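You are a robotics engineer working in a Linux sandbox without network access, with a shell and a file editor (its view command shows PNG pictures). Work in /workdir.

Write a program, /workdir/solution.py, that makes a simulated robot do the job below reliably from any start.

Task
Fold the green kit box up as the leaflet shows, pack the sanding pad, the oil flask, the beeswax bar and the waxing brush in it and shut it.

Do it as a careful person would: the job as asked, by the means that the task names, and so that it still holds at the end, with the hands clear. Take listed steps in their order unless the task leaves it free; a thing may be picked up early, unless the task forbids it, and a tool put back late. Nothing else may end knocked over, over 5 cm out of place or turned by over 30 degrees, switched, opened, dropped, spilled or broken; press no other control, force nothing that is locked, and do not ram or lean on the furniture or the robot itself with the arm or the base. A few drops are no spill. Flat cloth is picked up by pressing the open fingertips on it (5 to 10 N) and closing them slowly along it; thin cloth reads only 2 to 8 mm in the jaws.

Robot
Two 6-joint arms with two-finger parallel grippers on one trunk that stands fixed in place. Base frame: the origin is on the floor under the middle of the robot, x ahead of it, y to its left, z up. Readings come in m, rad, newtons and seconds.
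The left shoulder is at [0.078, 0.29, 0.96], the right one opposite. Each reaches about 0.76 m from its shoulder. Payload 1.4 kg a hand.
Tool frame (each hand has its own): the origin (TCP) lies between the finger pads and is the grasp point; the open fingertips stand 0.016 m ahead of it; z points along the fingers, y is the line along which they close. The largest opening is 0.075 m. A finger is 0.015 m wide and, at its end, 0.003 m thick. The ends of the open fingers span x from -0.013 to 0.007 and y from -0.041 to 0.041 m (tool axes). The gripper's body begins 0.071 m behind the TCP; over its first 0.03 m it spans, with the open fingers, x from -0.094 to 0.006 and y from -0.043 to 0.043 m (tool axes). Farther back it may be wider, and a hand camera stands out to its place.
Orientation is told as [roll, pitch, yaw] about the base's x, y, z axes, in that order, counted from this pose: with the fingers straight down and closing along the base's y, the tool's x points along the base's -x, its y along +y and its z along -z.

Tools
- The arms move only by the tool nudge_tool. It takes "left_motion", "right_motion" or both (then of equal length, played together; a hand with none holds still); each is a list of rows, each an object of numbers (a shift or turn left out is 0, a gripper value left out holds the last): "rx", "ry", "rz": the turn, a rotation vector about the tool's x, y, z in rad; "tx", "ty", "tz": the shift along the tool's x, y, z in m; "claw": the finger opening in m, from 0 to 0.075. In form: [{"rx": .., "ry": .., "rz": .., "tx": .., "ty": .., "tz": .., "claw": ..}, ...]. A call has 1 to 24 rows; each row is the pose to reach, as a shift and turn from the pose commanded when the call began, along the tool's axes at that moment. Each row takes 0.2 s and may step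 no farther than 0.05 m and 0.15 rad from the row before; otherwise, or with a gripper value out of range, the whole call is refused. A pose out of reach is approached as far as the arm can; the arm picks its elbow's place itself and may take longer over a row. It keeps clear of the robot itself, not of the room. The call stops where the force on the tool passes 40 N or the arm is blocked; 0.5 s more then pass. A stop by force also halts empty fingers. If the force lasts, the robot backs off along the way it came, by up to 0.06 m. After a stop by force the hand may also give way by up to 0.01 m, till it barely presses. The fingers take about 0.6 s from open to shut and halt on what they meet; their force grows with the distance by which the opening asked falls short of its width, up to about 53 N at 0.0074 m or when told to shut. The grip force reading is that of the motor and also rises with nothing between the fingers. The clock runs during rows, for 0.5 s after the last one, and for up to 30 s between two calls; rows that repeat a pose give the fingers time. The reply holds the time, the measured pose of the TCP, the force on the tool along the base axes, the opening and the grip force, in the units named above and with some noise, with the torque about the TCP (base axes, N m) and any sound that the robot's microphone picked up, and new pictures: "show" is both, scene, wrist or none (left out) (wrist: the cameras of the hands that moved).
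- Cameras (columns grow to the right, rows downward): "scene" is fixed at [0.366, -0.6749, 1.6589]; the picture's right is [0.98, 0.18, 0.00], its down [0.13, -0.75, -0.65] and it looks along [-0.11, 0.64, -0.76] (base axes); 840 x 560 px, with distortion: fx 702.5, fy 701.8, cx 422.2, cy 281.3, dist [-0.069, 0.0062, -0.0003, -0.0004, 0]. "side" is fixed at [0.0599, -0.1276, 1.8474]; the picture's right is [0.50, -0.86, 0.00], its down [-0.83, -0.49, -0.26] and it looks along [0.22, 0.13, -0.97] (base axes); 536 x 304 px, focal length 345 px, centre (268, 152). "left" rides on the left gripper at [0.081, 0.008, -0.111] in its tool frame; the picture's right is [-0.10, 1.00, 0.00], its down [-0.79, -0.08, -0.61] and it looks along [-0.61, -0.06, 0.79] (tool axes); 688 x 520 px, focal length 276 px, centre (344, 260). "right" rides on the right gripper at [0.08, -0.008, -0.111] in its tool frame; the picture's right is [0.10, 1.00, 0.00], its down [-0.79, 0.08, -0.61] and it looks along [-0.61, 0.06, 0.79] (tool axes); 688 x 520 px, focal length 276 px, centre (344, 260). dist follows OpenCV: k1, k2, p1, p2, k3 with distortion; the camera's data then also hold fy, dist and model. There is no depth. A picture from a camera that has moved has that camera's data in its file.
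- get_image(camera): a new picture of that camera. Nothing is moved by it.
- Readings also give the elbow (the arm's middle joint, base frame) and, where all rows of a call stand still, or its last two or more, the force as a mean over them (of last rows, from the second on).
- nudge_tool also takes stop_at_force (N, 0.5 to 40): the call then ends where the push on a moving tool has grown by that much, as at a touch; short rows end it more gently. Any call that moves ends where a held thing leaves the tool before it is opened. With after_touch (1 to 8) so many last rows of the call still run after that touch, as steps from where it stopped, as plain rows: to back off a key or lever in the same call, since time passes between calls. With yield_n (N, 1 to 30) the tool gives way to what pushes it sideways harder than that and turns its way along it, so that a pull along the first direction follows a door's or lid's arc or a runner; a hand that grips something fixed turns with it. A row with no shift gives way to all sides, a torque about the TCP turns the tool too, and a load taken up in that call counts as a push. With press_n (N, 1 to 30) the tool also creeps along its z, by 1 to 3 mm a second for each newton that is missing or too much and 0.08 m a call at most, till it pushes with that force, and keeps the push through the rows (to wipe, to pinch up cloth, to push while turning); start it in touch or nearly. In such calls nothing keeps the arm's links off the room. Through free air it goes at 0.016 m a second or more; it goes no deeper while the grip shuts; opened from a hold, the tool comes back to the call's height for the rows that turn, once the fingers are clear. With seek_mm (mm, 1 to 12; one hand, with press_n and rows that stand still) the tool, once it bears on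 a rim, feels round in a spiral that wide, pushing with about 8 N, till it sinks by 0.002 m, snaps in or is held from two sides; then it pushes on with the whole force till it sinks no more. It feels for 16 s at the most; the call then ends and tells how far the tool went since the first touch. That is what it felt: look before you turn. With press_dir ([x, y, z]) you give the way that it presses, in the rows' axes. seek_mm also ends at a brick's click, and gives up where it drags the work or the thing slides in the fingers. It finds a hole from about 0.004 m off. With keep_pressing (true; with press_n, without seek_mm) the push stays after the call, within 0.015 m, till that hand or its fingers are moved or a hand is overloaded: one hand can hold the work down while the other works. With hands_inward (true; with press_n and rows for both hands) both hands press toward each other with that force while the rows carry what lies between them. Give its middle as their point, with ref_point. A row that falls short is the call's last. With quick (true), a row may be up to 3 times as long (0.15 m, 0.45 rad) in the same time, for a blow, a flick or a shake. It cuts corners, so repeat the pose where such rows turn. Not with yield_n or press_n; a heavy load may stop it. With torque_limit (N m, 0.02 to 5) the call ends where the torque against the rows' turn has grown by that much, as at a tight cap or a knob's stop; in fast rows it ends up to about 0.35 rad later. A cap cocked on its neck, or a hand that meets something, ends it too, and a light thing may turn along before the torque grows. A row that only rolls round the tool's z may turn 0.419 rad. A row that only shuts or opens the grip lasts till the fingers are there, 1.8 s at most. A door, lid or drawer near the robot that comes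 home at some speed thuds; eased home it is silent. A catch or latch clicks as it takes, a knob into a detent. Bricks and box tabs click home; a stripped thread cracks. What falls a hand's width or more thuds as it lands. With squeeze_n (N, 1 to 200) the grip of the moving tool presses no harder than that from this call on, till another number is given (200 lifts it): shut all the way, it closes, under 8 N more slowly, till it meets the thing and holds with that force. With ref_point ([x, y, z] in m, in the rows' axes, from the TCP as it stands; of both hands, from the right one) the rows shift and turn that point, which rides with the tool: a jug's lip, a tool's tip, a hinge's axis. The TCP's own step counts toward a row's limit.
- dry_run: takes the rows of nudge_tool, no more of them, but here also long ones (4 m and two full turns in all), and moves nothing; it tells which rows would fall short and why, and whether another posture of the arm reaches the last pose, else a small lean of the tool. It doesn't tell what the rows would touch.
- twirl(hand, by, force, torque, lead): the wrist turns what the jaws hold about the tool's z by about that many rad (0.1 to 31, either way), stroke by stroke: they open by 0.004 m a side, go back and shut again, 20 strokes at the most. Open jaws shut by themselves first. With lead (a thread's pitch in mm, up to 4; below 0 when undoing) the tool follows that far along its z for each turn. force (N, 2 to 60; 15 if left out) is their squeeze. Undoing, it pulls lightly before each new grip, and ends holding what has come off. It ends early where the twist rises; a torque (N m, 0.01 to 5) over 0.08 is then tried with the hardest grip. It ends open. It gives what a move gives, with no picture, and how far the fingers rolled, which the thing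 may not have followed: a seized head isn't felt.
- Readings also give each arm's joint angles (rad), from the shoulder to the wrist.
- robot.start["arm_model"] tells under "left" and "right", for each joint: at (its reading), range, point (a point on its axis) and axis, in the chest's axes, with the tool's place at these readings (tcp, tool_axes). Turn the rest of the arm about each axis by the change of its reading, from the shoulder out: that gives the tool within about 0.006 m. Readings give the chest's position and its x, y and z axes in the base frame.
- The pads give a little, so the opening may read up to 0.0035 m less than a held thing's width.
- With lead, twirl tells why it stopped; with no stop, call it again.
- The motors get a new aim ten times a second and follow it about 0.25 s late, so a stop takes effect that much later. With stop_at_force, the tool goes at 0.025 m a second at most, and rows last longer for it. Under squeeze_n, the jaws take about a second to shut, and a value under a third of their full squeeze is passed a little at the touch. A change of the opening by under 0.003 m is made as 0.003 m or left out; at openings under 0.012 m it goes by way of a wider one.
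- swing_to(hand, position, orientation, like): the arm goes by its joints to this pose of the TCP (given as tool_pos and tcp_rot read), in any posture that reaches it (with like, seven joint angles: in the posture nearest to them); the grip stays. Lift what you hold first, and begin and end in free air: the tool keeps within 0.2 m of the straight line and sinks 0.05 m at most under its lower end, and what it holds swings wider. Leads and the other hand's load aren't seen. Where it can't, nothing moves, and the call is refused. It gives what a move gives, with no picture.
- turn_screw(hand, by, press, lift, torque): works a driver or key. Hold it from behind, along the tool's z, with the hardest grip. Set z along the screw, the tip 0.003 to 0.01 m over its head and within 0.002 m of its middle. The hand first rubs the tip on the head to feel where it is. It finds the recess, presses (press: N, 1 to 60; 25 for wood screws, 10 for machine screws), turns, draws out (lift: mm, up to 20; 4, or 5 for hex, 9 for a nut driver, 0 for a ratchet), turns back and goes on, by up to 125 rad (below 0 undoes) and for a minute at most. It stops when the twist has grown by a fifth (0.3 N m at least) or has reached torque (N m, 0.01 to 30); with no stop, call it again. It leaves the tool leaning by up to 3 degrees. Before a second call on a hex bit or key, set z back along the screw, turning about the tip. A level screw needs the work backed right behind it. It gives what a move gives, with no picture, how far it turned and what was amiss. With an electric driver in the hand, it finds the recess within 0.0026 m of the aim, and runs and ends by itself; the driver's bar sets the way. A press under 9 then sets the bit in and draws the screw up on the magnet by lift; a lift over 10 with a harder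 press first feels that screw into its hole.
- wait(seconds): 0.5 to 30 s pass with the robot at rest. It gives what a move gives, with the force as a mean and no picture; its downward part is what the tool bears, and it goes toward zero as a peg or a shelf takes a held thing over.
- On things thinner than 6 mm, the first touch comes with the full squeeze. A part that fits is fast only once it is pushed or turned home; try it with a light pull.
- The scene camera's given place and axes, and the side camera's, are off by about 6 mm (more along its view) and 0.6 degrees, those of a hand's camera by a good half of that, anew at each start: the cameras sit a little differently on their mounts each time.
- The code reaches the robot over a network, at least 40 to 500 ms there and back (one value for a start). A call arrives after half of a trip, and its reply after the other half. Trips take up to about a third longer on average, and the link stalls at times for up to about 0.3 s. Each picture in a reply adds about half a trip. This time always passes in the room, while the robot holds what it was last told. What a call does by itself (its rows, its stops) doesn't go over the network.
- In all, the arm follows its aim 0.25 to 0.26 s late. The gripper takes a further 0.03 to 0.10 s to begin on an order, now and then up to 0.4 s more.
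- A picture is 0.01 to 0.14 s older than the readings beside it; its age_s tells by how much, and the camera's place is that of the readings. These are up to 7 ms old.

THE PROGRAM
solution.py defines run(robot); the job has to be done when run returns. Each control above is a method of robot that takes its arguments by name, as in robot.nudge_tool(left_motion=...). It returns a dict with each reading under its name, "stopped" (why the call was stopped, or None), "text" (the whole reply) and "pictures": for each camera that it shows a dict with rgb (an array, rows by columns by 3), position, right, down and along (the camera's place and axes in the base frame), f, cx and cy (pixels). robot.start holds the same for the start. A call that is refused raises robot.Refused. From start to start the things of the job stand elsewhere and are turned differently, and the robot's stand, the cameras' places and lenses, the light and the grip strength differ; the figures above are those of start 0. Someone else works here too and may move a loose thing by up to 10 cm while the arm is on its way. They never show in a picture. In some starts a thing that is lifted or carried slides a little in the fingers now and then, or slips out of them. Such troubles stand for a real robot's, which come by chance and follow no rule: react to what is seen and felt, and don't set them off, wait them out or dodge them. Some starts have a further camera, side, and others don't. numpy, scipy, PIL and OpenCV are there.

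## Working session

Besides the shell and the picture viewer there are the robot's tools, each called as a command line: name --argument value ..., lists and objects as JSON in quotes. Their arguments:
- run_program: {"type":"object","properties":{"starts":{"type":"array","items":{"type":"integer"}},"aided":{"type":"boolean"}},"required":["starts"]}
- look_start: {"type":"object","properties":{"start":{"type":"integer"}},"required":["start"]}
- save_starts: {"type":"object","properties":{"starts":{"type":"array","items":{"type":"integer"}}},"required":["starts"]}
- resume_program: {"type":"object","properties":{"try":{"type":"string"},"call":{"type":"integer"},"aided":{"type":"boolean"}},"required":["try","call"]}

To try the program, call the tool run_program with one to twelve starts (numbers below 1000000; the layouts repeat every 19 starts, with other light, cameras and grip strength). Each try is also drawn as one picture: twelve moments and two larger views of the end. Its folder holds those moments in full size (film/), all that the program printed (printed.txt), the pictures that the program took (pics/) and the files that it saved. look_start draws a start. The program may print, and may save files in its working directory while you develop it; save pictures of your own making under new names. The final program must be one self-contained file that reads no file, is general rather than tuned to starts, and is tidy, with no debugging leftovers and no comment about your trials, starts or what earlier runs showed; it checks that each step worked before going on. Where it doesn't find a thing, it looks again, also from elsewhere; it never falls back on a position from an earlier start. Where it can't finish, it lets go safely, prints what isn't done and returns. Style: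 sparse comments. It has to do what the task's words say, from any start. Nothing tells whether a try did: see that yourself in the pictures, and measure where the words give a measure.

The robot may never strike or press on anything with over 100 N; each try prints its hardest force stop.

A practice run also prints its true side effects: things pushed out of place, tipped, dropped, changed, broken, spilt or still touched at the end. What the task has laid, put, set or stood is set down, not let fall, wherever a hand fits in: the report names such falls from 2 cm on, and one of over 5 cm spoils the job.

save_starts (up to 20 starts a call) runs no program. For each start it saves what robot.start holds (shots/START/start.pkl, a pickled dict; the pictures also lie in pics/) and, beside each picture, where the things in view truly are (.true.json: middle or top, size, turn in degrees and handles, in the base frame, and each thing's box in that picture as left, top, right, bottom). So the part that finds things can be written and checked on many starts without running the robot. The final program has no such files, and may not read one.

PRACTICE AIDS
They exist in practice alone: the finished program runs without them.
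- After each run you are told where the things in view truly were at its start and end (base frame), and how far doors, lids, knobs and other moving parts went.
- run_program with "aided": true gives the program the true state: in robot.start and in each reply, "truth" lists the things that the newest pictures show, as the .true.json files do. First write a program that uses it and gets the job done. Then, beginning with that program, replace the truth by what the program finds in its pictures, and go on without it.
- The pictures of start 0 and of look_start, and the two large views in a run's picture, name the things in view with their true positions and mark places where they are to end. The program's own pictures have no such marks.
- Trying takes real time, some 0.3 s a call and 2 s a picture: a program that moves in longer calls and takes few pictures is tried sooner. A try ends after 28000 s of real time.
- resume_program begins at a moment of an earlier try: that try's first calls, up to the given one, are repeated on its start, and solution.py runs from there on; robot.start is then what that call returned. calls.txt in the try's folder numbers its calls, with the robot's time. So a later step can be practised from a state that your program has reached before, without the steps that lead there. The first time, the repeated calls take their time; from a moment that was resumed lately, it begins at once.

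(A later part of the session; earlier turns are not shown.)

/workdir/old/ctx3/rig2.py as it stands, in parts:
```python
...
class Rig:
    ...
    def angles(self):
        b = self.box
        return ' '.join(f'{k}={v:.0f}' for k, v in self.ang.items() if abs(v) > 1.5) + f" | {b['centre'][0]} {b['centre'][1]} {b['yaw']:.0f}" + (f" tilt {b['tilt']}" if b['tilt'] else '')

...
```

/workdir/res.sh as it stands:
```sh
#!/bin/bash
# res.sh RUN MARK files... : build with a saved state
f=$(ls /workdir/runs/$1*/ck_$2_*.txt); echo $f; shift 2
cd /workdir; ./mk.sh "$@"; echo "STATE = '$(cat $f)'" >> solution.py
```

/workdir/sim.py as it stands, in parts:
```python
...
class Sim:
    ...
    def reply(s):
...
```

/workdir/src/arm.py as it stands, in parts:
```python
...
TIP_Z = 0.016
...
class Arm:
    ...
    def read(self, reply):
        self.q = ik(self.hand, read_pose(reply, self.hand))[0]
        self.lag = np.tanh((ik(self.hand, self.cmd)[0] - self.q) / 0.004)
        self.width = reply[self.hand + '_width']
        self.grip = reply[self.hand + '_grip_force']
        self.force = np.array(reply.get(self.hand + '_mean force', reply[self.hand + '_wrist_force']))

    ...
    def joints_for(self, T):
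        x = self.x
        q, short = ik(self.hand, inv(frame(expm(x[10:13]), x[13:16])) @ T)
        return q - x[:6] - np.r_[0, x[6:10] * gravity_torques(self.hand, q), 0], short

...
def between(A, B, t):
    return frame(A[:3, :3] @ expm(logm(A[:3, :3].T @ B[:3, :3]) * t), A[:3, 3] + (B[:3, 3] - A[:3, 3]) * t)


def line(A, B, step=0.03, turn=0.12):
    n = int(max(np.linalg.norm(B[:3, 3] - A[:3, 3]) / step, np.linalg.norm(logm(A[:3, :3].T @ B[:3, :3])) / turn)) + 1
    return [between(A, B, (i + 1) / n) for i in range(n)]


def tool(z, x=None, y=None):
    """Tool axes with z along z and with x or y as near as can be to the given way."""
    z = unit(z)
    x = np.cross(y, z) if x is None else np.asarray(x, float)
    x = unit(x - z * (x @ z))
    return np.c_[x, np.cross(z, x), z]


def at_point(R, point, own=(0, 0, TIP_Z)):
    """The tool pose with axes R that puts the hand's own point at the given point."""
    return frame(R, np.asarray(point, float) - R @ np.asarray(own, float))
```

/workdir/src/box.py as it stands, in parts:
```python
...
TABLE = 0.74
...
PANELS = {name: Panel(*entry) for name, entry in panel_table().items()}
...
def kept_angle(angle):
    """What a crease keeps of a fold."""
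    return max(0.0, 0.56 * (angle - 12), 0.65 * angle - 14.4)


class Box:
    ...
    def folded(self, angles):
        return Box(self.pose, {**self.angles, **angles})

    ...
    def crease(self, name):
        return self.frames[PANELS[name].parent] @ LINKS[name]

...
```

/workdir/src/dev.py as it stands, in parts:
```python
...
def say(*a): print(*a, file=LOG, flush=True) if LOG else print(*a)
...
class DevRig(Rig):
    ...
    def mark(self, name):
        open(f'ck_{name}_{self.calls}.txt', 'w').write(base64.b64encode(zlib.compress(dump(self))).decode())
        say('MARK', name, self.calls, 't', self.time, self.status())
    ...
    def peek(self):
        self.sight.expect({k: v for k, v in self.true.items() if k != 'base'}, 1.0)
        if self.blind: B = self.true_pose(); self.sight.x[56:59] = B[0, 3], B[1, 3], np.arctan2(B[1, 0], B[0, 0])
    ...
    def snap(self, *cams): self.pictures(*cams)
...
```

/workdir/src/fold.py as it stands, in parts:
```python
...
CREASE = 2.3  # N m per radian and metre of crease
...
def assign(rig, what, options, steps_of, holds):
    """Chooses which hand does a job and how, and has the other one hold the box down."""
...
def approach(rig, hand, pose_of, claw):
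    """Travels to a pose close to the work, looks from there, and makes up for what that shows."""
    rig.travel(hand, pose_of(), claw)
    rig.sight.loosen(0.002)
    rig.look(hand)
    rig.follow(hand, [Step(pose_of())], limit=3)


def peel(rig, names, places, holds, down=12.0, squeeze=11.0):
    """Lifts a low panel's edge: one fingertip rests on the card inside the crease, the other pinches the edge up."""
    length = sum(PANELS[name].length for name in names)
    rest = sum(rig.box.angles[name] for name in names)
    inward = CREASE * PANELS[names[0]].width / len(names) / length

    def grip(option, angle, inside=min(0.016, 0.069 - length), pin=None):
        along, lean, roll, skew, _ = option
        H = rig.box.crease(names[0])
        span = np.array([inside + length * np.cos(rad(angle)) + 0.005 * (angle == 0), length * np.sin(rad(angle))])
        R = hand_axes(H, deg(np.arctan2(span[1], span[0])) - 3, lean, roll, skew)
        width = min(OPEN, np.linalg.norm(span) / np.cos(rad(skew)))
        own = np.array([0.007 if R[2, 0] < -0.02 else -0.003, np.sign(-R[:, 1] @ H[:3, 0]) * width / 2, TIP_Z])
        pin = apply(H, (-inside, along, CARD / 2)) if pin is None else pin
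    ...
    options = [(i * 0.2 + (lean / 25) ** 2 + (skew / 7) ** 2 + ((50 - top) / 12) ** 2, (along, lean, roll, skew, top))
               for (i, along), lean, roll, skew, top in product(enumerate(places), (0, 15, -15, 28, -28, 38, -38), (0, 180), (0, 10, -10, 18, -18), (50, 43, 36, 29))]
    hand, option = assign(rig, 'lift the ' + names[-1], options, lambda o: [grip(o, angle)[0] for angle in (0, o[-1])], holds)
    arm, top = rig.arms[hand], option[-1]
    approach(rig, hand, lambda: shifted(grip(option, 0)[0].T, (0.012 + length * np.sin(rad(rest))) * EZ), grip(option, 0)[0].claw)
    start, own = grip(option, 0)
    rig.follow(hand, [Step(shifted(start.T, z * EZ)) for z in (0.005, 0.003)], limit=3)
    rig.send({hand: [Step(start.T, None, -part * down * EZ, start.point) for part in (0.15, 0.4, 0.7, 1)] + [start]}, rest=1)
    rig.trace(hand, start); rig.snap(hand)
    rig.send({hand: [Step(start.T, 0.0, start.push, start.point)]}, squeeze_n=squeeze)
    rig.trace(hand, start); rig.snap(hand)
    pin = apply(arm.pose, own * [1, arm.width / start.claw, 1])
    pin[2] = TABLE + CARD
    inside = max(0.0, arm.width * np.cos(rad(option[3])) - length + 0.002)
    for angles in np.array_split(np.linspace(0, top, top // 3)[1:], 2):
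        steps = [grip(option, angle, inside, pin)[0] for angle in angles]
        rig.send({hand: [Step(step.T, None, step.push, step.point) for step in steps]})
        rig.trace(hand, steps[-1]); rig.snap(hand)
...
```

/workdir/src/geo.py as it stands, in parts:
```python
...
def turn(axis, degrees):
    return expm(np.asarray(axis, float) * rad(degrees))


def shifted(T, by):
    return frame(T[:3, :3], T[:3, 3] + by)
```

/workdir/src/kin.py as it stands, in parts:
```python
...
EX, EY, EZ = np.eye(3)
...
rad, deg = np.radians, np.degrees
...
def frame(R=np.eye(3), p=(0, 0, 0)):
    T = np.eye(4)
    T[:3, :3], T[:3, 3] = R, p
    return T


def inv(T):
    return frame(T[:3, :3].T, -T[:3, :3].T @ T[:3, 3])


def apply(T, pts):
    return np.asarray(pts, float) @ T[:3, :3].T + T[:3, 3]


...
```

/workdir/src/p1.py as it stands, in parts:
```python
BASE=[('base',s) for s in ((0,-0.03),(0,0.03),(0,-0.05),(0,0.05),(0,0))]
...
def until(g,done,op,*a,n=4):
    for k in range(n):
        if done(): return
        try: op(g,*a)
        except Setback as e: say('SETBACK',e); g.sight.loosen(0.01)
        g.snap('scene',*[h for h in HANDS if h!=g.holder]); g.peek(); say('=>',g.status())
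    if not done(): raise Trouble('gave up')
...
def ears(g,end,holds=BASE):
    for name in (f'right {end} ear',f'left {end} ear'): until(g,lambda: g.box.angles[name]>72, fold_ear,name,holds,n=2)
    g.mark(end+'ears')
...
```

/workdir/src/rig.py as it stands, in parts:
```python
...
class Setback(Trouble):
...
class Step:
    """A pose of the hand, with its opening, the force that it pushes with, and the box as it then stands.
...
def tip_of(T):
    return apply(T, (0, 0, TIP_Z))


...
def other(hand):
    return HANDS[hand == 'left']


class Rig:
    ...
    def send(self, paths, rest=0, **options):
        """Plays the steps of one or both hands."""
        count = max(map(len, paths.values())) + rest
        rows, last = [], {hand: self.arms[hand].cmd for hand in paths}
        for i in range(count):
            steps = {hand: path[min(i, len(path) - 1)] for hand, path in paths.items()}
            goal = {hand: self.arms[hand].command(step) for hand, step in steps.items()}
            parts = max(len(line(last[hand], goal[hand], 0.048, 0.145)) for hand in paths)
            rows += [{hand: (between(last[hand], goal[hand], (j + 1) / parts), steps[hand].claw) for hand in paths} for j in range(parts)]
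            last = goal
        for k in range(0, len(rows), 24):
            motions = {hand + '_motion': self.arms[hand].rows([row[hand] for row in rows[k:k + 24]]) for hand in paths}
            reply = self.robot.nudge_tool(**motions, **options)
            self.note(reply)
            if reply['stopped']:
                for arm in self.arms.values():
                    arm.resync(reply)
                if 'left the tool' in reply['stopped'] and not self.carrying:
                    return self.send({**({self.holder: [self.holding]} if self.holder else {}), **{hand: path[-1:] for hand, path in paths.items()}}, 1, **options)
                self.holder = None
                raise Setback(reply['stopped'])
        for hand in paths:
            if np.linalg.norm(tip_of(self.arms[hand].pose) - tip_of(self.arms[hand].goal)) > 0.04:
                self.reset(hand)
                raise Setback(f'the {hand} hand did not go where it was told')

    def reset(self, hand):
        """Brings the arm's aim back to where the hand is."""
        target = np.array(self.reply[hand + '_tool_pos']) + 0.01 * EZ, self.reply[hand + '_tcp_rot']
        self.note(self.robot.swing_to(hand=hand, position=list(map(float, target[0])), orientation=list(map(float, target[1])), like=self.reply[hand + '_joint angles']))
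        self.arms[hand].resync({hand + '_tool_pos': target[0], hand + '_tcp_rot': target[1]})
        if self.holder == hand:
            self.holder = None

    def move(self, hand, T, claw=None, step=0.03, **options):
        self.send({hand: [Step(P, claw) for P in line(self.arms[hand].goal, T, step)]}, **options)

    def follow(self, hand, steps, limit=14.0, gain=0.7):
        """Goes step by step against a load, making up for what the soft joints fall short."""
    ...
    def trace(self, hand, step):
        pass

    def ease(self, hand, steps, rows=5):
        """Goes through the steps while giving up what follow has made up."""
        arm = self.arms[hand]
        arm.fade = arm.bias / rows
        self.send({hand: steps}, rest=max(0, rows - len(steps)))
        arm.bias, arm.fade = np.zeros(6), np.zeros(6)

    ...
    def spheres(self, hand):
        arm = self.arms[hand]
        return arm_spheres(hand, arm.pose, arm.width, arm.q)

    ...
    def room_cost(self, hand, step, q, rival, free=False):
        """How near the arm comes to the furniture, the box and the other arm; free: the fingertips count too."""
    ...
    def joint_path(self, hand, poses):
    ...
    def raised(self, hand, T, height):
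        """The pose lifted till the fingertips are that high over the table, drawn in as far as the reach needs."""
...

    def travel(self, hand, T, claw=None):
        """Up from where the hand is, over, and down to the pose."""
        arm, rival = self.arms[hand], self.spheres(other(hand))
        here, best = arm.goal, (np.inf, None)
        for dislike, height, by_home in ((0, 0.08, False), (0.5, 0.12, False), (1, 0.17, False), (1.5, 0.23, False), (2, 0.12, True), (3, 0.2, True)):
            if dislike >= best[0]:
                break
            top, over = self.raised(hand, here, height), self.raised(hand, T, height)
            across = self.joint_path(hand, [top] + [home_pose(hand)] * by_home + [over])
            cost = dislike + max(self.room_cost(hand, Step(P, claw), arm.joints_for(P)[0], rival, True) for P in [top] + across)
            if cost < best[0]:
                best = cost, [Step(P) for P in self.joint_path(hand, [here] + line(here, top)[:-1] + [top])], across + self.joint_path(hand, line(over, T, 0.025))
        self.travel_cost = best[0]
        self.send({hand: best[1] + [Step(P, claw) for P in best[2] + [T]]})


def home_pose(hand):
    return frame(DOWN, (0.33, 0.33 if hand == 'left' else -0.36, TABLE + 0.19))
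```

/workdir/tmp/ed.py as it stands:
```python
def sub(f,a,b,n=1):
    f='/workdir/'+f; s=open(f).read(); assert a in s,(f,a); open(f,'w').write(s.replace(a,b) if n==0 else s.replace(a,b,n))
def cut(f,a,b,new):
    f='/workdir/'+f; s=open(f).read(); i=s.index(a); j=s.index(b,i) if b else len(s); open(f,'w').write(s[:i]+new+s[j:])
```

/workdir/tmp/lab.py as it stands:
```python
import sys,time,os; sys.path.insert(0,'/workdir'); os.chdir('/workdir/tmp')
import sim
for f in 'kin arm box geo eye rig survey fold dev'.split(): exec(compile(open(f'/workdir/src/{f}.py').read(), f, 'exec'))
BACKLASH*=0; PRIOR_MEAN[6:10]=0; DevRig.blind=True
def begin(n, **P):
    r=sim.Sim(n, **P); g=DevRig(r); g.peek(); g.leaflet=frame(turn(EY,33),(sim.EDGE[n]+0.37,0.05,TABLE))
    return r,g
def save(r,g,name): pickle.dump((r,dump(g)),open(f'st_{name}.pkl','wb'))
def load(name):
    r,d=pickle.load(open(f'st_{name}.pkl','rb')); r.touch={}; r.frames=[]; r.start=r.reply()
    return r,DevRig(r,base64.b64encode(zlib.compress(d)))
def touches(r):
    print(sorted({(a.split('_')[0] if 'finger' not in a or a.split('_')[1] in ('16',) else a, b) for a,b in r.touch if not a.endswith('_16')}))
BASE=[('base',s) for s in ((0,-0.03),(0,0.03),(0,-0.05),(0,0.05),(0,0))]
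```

```bash
cd /workdir && cat runs/031*/log.txt | cut -c1-150
```

```text
   328 l  err [12.6 -2.8  0.5] load [-3.   0.4  2.7] w 20/0 g 2 fw=90 wt=43 iw=122 ls=87 lfe=90 rs=87 rfe=90 rbe=-8 | 0.442 0.067 166
   329 l  err [11.7 -2.1  1.3] load [-2.5 -1.2  1.3] w 14/16 g 6 fw=90 wt=50 iw=122 ls=88 lfe=90 rs=88 rfe=90 rbe=-8 | 0.442 0.067 166
   330 l  err [ 9.6 -0.9  2.6] load [-4.4 -1.5  3.5] w 12/12 g 4 fw=90 wt=54 iw=121 ls=88 lfe=90 rs=88 rfe=90 rbe=-8 | 0.441 0.067 166
  STOPPED stopped in row 1 (left hand): the held thing left the tool; the commanded pose is now the measured one
  STOP call 334 left rows 2 q [-21.7  71.   47.4  82.9   1.1  -9. ] last [-21.8  75.   47.5  87.9   5.   -7.9]
tip z 0.011033499470407993
   335 l  err [10.4 -1.8  6.5] load [-4.4 -1.5 -3.7] w 12/-1 g 3 fw=90 wt=56 iw=120 ls=88 lfe=90 rs=88 rfe=90 rbe=-8 | 0.442 0.068 166
tip z 0.011002162033405982
   336 l  err [ 9.6 -1.9  6.4] load [-6.  -1.4 -7.6] w 12/-1 g 2 fw=90 wt=56 iw=120 ls=88 lfe=90 rs=88 rfe=90 rbe=-8 | 0.442 0.068 166
tip z 0.010813530370144875
   337 l  err [ 9.3 -2.1  6.2] load [ -7.2  -1.4 -10.3] w 12/-1 g 3 fw=90 wt=56 iw=119 ls=88 lfe=90 rs=88 rfe=90 rbe=-8 | 0.442 0.068 166
tip z 0.010657346039746884
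   338 l  err [ 8.9 -1.8  6. ] load [ -8.5  -1.4 -13.1] w 12/-1 g 3 fw=90 wt=57 iw=119 ls=88 lfe=90 rs=88 rfe=90 rbe=-8 | 0.442 0.068 166
tip z 0.00992274629155887
   339 l  err [ 7.5 -1.8  4.9] load [ -9.6  -1.4 -15.4] w 12/-1 g 3 fw=90 wt=60 iw=117 ls=88 lfe=90 rs=88 rfe=90 rbe=-8 | 0.442 0.068 166
tip z 0.008605691219962464
   340 l  err [ 6.8 -2.1  4.1] load [-10.9  -1.4 -17.9] w 12/-1 g 4 fw=90 wt=68 iw=109 ls=88 lfe=90 rs=88 rfe=90 rbe=-8 | 0.442 0.068 166
tip z 0.0076808082760544405
   341 l  err [ 6.2 -2.1  4.1] load [-12.1  -1.4 -20.8] w 12/-1 g 3 fw=90 wt=69 iw=108 ls=88 lfe=90 rs=88 rfe=90 rbe=-8 | 0.442 0.068 166
tip z 0.004511115266059296
   342 l  err [ 4.7 -2.1  0.9] load [-13.1  -1.4 -22.9] w 12/-1 g 4 fw=90 wt=69 iw=108 ls=88 lfe=90 rs=88 rfe=90 rbe=-8 | 0.442 0.068 166
   345 l  err [ 6.8 -2.1  8.6] load [-12.9  -1.6 -23.2] w 9/0 g 57 fw=90 wt=71 iw=109 ls=88 lfe=90 rs=88 rfe=90 rbe=-8 | 0.442 0.067 166
  SOUND ['heard: click, click']
   346 l  err [-1.9 -9.3 12. ] load [ 0.8 -0.3  0.5] w 30/0 g 0 fw=90 wt=85 iw=95 ls=89 lfe=90 rs=89 rfe=90 rbe=-8 | 0.442 0.068 166
MARK seated 346 t 540.1 fw=90 wt=85 iw=95 ls=89 lfe=90 rs=89 rfe=90 rbe=-8 | 0.442 0.068 166
END 346 540.1 fw=90 wt=85 iw=95 ls=89 lfe=90 rs=89 rfe=90 rbe=-8 | 0.442 0.068 166
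```

```bash
cd /workdir && ls tmp/*.png pics 2>/dev/null | head -30; python3 - <<'EOF'
import cv2,numpy as np,glob
im=cv2.imread(sorted(glob.glob('/workdir/runs/031_start15/pics/*scene.png'))[-1])
src=np.float32([[184,164],[163,402],[314,437],[311,265]])
dst=np.float32([[1100,0],[0,0],[0,800],[1100,800]])
cv2.imwrite('/workdir/tmp/a.png',cv2.warpPerspective(im,cv2.getPerspectiveTransform(src,dst),(1100,800),flags=cv2.INTER_CUBIC))
EOF
```

```text
tmp/a.png
tmp/m0.png
tmp/m1.png
tmp/m2.png
tmp/m3.png
tmp/m4.png

pics:
```

View /workdir/tmp/a.png

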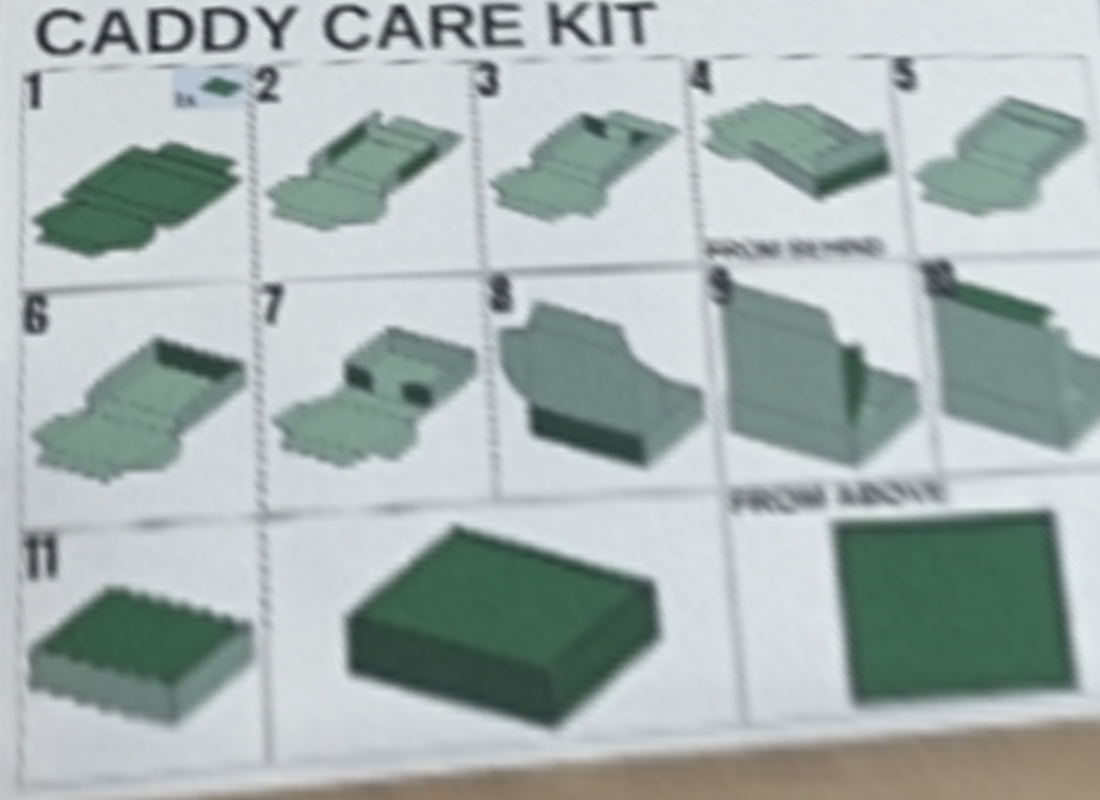

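```bash
cd /workdir && mkdir -p old/ctx4 && cp -r src old/ctx4/ && cd tmp && cat > e1.py <<'EOF'
from ed import *
cut('src/rig.py','    def travel(self','def home_pose','''    def route(self, hand, T, claw):
        """The clearest of some ways to the pose: out from where the hand is, over, and in."""
        arm, rival = self.arms[hand], self.spheres(other(hand))
        here, best = arm.goal, (np.inf, None)
        ways = [(height * 8 + 0.7 * by_home + 6 * (out + into), height, by_home, out, into)
                for height, by_home, out, into in product((0.08, 0.12, 0.17, 0.23, 0.28), (0, 1, 2), (0, 0.05), (0, 0.05))]
        for dislike, height, by_home, out, into in sorted(ways):
            if dislike >= best[0] or best[0] < 3:
                break
            start, end = here @ frame(p=-out * EZ), T @ frame(p=-into * EZ)
            top, over = self.raised(hand, start, height), self.raised(hand, end, height)
            via = [self.raised(hand, home_pose(hand), height)] * (by_home == 2) + [self.raised(hand, between(top, over, 0.5) @ frame(p=-0.1 * EZ), height)] * (by_home == 1)
            leaving = self.joint_path(hand, [here] + line(here, start, 0.025) + line(start, top, 0.025))
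            coming = self.joint_path(hand, [top] + via + line(over, end, 0.025) + line(end, T, 0.025))
            steps = [Step(P) for P in leaving] + [Step(P, claw) for P in coming]
            cost = dislike
            for step in steps:
                free = min(np.linalg.norm(tip_of(step.T) - tip_of(P)) for P in (here, T)) > 0.045
                cost = max(cost, dislike + self.room_cost(hand, step, arm.joints_for(step.T)[0], rival, free) * (1 if free else 0.3))
                if cost >= best[0]:
                    break
            else:
                best = cost, steps
        return best

    def travel(self, hand, T, claw=None):
        self.travel_cost, steps = self.route(hand, T, claw)
        self.send({hand: thinned(self.arms[hand].goal, steps) + [Step(T, claw)]})


def thinned(T, steps):
    """The steps without those that lie close to the one before."""
    out = []
    for step in steps:
        if len(line(T, step.T, 0.015, 0.06)) > 1:
            out.append(step)
            T = step.T
    return out


''')
sub('src/rig.py','''                raise Setback(reply['stopped'])
''','''                raise Setback(reply['stopped'])
            if 'out of reach' in reply['text']:
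                self.fell_short(reply['text'])
''')
sub('src/rig.py','''    def reset(self, hand):''','''    def fell_short(self, text):
        say('  SHORT', [l for l in text.split('\\n') if 'out of reach' in l])

    def reset(self, hand):''')
EOF
python3 e1.py; cd ..; cat > src/p2.py <<'EOF'
def clamp(box, name, grip, back=0.0):
    """The pose in which the jaws take a panel by its faces, their tips at a spot of it; heading 0 points at its crease."""
    out, along, heading, flip = grip
    F = box.frames[name]
    R = tool(F[:3, :3] @ turn(EZ, heading) @ -EX, y=flip * F[:3, 2])
    return at_point(R, apply(F, (out, along, 0)), (0.002, 0, TIP_Z + back))


def twist_fold(rig, name, top, grips, holds):
    rest = rig.box.angles[name]
    def held(grip, angle, claw=0.0, back=0.0):
        now = rig.box.folded({name: angle})
        return Step(clamp(now, name, grip, back), claw, box=now)
    hand, grip = assign(rig, 'fold the ' + name, grips, lambda o: [held(o, rest, 0.04, 0.03)] + [held(o, a, 0.003) for a in np.linspace(rest, top, 5)], holds)
    approach(rig, hand, lambda: held(grip, rest, 0.04, 0.035).T, 0.04)
    rig.follow(hand, [held(grip, rest, 0.04, 0.015), held(grip, rest, 0.03), held(grip, rest, 0.02)], limit=3)
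    rig.send({hand: [held(grip, rest)]}); rig.trace(hand, held(grip, rest)); rig.snap(hand, 'scene')
    for a, b in zip((rest, 60, 110, 130, 145, 155), (60, 110, 130, 145, 155, 165)):
        if a < top:
            b = min(b, top)
            rig.send({hand: [held(grip, c) for c in np.linspace(a, b, int((b - a) / 8) + 2)[1:]]}); rig.trace(hand, held(grip, b))
    rig.snap(hand, 'scene')
    kept = kept_angle(rig.true[name])
    rig.ease(hand, [held(grip, c) for c in np.linspace(top, kept, 9)])
    rig.send({hand: [held(grip, kept, 0.03)] * 2 + [held(grip, kept, 0.03, b) for b in (0.015, 0.03, 0.045)]}); rig.trace(hand, held(grip, kept))
    rig.peek()


def wing_grips(name):
    s = np.sign(apply(inv(PANELS[name].flat), (0, -0.3, 0))[1])
    return [((turned / 40) ** 2, (0.028, s * 0.02, s * (turned - 90) * -1 * -1 * -1 * -1 * -1, flip)) for turned in (0, 15, 30, 45, -15, -30) for flip in (1, -1)]


def raise_back(rig, holds):
    rest = rig.box.angles['flap']
    def state(a): return rig.box.folded({'back wall': a, 'lid': np.interp(a, (0, 20), (0, 4)), 'flap': np.interp(a, (0, 30, 90), (max(rest, 36), 25, 15))})
    def held(grip, a, claw=0.0, back=0.0): return Step(clamp(state(a), 'flap', grip, back), claw, box=state(a))
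    def under(grip, back):
        T = clamp(state(0), 'flap', grip); H = rig.box.crease('flap')
        low = -np.sign(T[2, 1])
        return Step(at_point(T[:3, :3], apply(H, (0.0445 * np.cos(rad(rest)) - 0.012 + back, grip[1], 0.003)), (0.002, low * 0.012, TIP_Z)), 0.024)
    grips = [((heading / 30) ** 2 + (along / 0.05) ** 2, (0.028, along, heading, flip)) for along, heading, flip in product((0, 0.03, -0.03), (0, 15, -15, 30, -30), (1, -1))]
    hand, grip = assign(rig, 'raise the back wall', grips, lambda o: [under(o, 0.025), under(o, 0)] + [held(o, a, 0.003) for a in (10, 45, 90)], holds)
    approach(rig, hand, lambda: shifted(under(grip, 0.025).T, 0.01 * EZ), 0.024)
    rig.follow(hand, [under(grip, b) for b in (0.022, 0.012, 0.0, 0.0)], limit=3); rig.snap(hand, 'scene')
    s = under(grip, 0)
    rig.send({hand: [Step(shifted(s.T, 0.008 * EZ), 0.012), held(grip, 3, 0.0)]}, rest=1); rig.trace(hand, held(grip, 3)); rig.snap(hand)
    for a, b in ((3, 30), (30, 60), (60, 92)):
        rig.send({hand: [held(grip, c) for c in np.linspace(a, b, 6)[1:]]}); rig.trace(hand, held(grip, b))
    rig.snap('scene')
    rig.ease(hand, [held(grip, c) for c in np.linspace(92, 42, 9)])
    rig.send({hand: [held(grip, 42, 0.03)] * 2 + [held(grip, 42, 0.03, b) for b in (0.015, 0.03, 0.045)]}); rig.trace(hand, held(grip, 42))
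    rig.peek()


def play(g):
    g.peek(); h='left'
    g.move(h,shifted(g.arms[h].goal,0.07*EZ))
    g.verbose=False; ears(g,'back'); g.verbose=True
    until(g,lambda: g.box.angles['flap']>12, peel,['flap'],[0,0.03,-0.03],BASE)
    g.mark('flappeeled')
    raise_back(g,BASE); g.mark('backup')
    for n in ('left wing','right wing'): twist_fold(g,n,165,wing_grips(n),BASE)
    g.mark('wings')
EOF
python3 - <<'EOF'
import re
s=open('/workdir/src/p2.py').read()
s=s.replace("s * (turned - 90) * -1 * -1 * -1 * -1 * -1","s * (90 - turned)")
open('/workdir/src/p2.py','w').write(s)
s=open('/workdir/src/fold.py').read()
s=s.replace("def peel(rig, names, places, holds, down=12.0, squeeze=11.0):","def peel(rig, names, places, holds, down=14.0, squeeze=8.0, inward=6.0):").replace("    inward = CREASE * PANELS[names[0]].width / len(names) / length\n","")
s=s.replace("; rig.snap(hand)\n","\n")
open('/workdir/src/fold.py','w').write(s)
EOF
cat > tmp/t1.py <<'EOF'
exec(open('/workdir/tmp/lab.py').read()); exec(open('/workdir/src/p1.py').read()); exec(open('/workdir/src/p2.py').read())
box=Box(frame(np.eye(3),(0.4,0,TABLE)))
for n in ('left wing','right wing'):
    print(n, PANELS[n].outline[:,:2].T*1000)
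    for c,gp in wing_grips(n)[::2][:3]:
        T=clamp(box,n,gp); print(gp, tip_of(T)*1000-[400,0,740], T[:3,2])
EOF
python3 tmp/t1.py; ./res.sh 031_start15 seated p1 p2
```

```text
left wing [[  0.    8.9  18.4  27.4  36.2  44.7  44.7   0. ]
 [ 78.   76.   69.7  59.2  45.5  29.  -30.4 -47.5]]
(0.028, np.float64(-0.02), np.float64(-90.0), 1) [ 117.1 -232.     1.5] [-0.  1.  0.]
(0.028, np.float64(-0.02), np.float64(-75.0), 1) [ 117.  -231.5    1.5] [-0.3  1.   0. ]
(0.028, np.float64(-0.02), np.float64(-60.0), 1) [ 116.8 -231.     1.5] [-0.5  0.9  0. ]
right wing [[  0.    8.9  18.4  27.4  36.2  44.7  44.7   0. ]
 [-78.  -76.  -69.7 -59.2 -45.5 -29.   30.4  47.5]]
(0.028, np.float64(0.02), np.float64(90.0), 1) [-113.1 -232.     1.5] [0. 1. 0.]
(0.028, np.float64(0.02), np.float64(75.0), 1) [-113.2 -232.5    1.5] [0.3 1.  0. ]
(0.028, np.float64(0.02), np.float64(60.0), 1) [-113.4 -233.     1.5] [0.5 0.9 0. ]
/workdir/runs/031_start15/ck_seated_346.txt
```

```bash
cd /workdir && ls && wc -l src/* && cat mk.sh res.sh && cat src/p2.py
```

```text
__pycache__
mk.sh
old
pics
res.sh
runs
sheet.py
shots
sim.py
solution.py
src
start0
tmp
  125 src/arm.py
   78 src/box.py
    2 src/caldata.py
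  102 src/dev.py
  292 src/eye.py
  298 src/fold.py
   58 src/geo.py
  100 src/kin.py
   32 src/p1.py
   64 src/p2.py
  266 src/rig.py
   50 src/survey.py
 1467 total
#!/bin/bash
cd /workdir; for f in kin arm box geo eye rig survey fold $(ls src | grep -E '^(pack|shut)\.py' | sed 's/.py//') dev "$@"; do cat src/$f.py; done > solution.py; python3 -m py_compile solution.py
#!/bin/bash
# res.sh RUN MARK files... : build with a saved state
f=$(ls /workdir/runs/$1*/ck_$2_*.txt); echo $f; shift 2
cd /workdir; ./mk.sh "$@"; echo "STATE = '$(cat $f)'" >> solution.py
def clamp(box, name, grip, back=0.0):
    """The pose in which the jaws take a panel by its faces, their tips at a spot of it; heading 0 points at its crease."""
    out, along, heading, flip = grip
    F = box.frames[name]
    R = tool(F[:3, :3] @ turn(EZ, heading) @ -EX, y=flip * F[:3, 2])
    return at_point(R, apply(F, (out, along, 0)), (0.002, 0, TIP_Z + back))


def twist_fold(rig, name, top, grips, holds):
    rest = rig.box.angles[name]
    def held(grip, angle, claw=0.0, back=0.0):
        now = rig.box.folded({name: angle})
        return Step(clamp(now, name, grip, back), claw, box=now)
    hand, grip = assign(rig, 'fold the ' + name, grips, lambda o: [held(o, rest, 0.04, 0.03)] + [held(o, a, 0.003) for a in np.linspace(rest, top, 5)], holds)
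    approach(rig, hand, lambda: held(grip, rest, 0.04, 0.035).T, 0.04)
    rig.follow(hand, [held(grip, rest, 0.04, 0.015), held(grip, rest, 0.03), held(grip, rest, 0.02)], limit=3)
    rig.send({hand: [held(grip, rest)]}); rig.trace(hand, held(grip, rest)); rig.snap(hand, 'scene')
    for a, b in zip((rest, 60, 110, 130, 145, 155), (60, 110, 130, 145, 155, 165)):
        if a < top:
            b = min(b, top)
            rig.send({hand: [held(grip, c) for c in np.linspace(a, b, int((b - a) / 8) + 2)[1:]]}); rig.trace(hand, held(grip, b))
    rig.snap(hand, 'scene')
    kept = kept_angle(rig.true[name])
    rig.ease(hand, [held(grip, c) for c in np.linspace(top, kept, 9)])
    rig.send({hand: [held(grip, kept, 0.03)] * 2 + [held(grip, kept, 0.03, b) for b in (0.015, 0.03, 0.045)]}); rig.trace(hand, held(grip, kept))
    rig.peek()


def wing_grips(name):
    s = np.sign(apply(inv(PANELS[name].flat), (0, -0.3, 0))[1])
    return [((turned / 40) ** 2, (0.028, s * 0.02, s * (90 - turned), flip)) for turned in (0, 15, 30, 45, -15, -30) for flip in (1, -1)]


def raise_back(rig, holds):
    rest = rig.box.angles['flap']
    def state(a): return rig.box.folded({'back wall': a, 'lid': np.interp(a, (0, 20), (0, 4)), 'flap': np.interp(a, (0, 30, 90), (max(rest, 36), 25, 15))})
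    def held(grip, a, claw=0.0, back=0.0): return Step(clamp(state(a), 'flap', grip, back), claw, box=state(a))
    def under(grip, back):
        T = clamp(state(0), 'flap', grip); H = rig.box.crease('flap')
        low = -np.sign(T[2, 1])
        return Step(at_point(T[:3, :3], apply(H, (0.0445 * np.cos(rad(rest)) - 0.012 + back, grip[1], 0.003)), (0.002, low * 0.012, TIP_Z)), 0.024)
    grips = [((heading / 30) ** 2 + (along / 0.05) ** 2, (0.028, along, heading, flip)) for along, heading, flip in product((0, 0.03, -0.03), (0, 15, -15, 30, -30), (1, -1))]
    hand, grip = assign(rig, 'raise the back wall', grips, lambda o: [under(o, 0.025), under(o, 0)] + [held(o, a, 0.003) for a in (10, 45, 90)], holds)
    approach(rig, hand, lambda: shifted(under(grip, 0.025).T, 0.01 * EZ), 0.024)
    rig.follow(hand, [under(grip, b) for b in (0.022, 0.012, 0.0, 0.0)], limit=3); rig.snap(hand, 'scene')
    s = under(grip, 0)
    rig.send({hand: [Step(shifted(s.T, 0.008 * EZ), 0.012), held(grip, 3, 0.0)]}, rest=1); rig.trace(hand, held(grip, 3)); rig.snap(hand)
    for a, b in ((3, 30), (30, 60), (60, 92)):
        rig.send({hand: [held(grip, c) for c in np.linspace(a, b, 6)[1:]]}); rig.trace(hand, held(grip, b))
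    rig.snap('scene')
    rig.ease(hand, [held(grip, c) for c in np.linspace(92, 42, 9)])
    rig.send({hand: [held(grip, 42, 0.03)] * 2 + [held(grip, 42, 0.03, b) for b in (0.015, 0.03, 0.045)]}); rig.trace(hand, held(grip, 42))
    rig.peek()


def play(g):
    g.peek(); h='left'
    g.move(h,shifted(g.arms[h].goal,0.07*EZ))
    g.verbose=False; ears(g,'back'); g.verbose=True
    until(g,lambda: g.box.angles['flap']>12, peel,['flap'],[0,0.03,-0.03],BASE)
    g.mark('flappeeled')
    raise_back(g,BASE); g.mark('backup')
    for n in ('left wing','right wing'): twist_fold(g,n,165,wing_grips(n),BASE)
    g.mark('wings')
```

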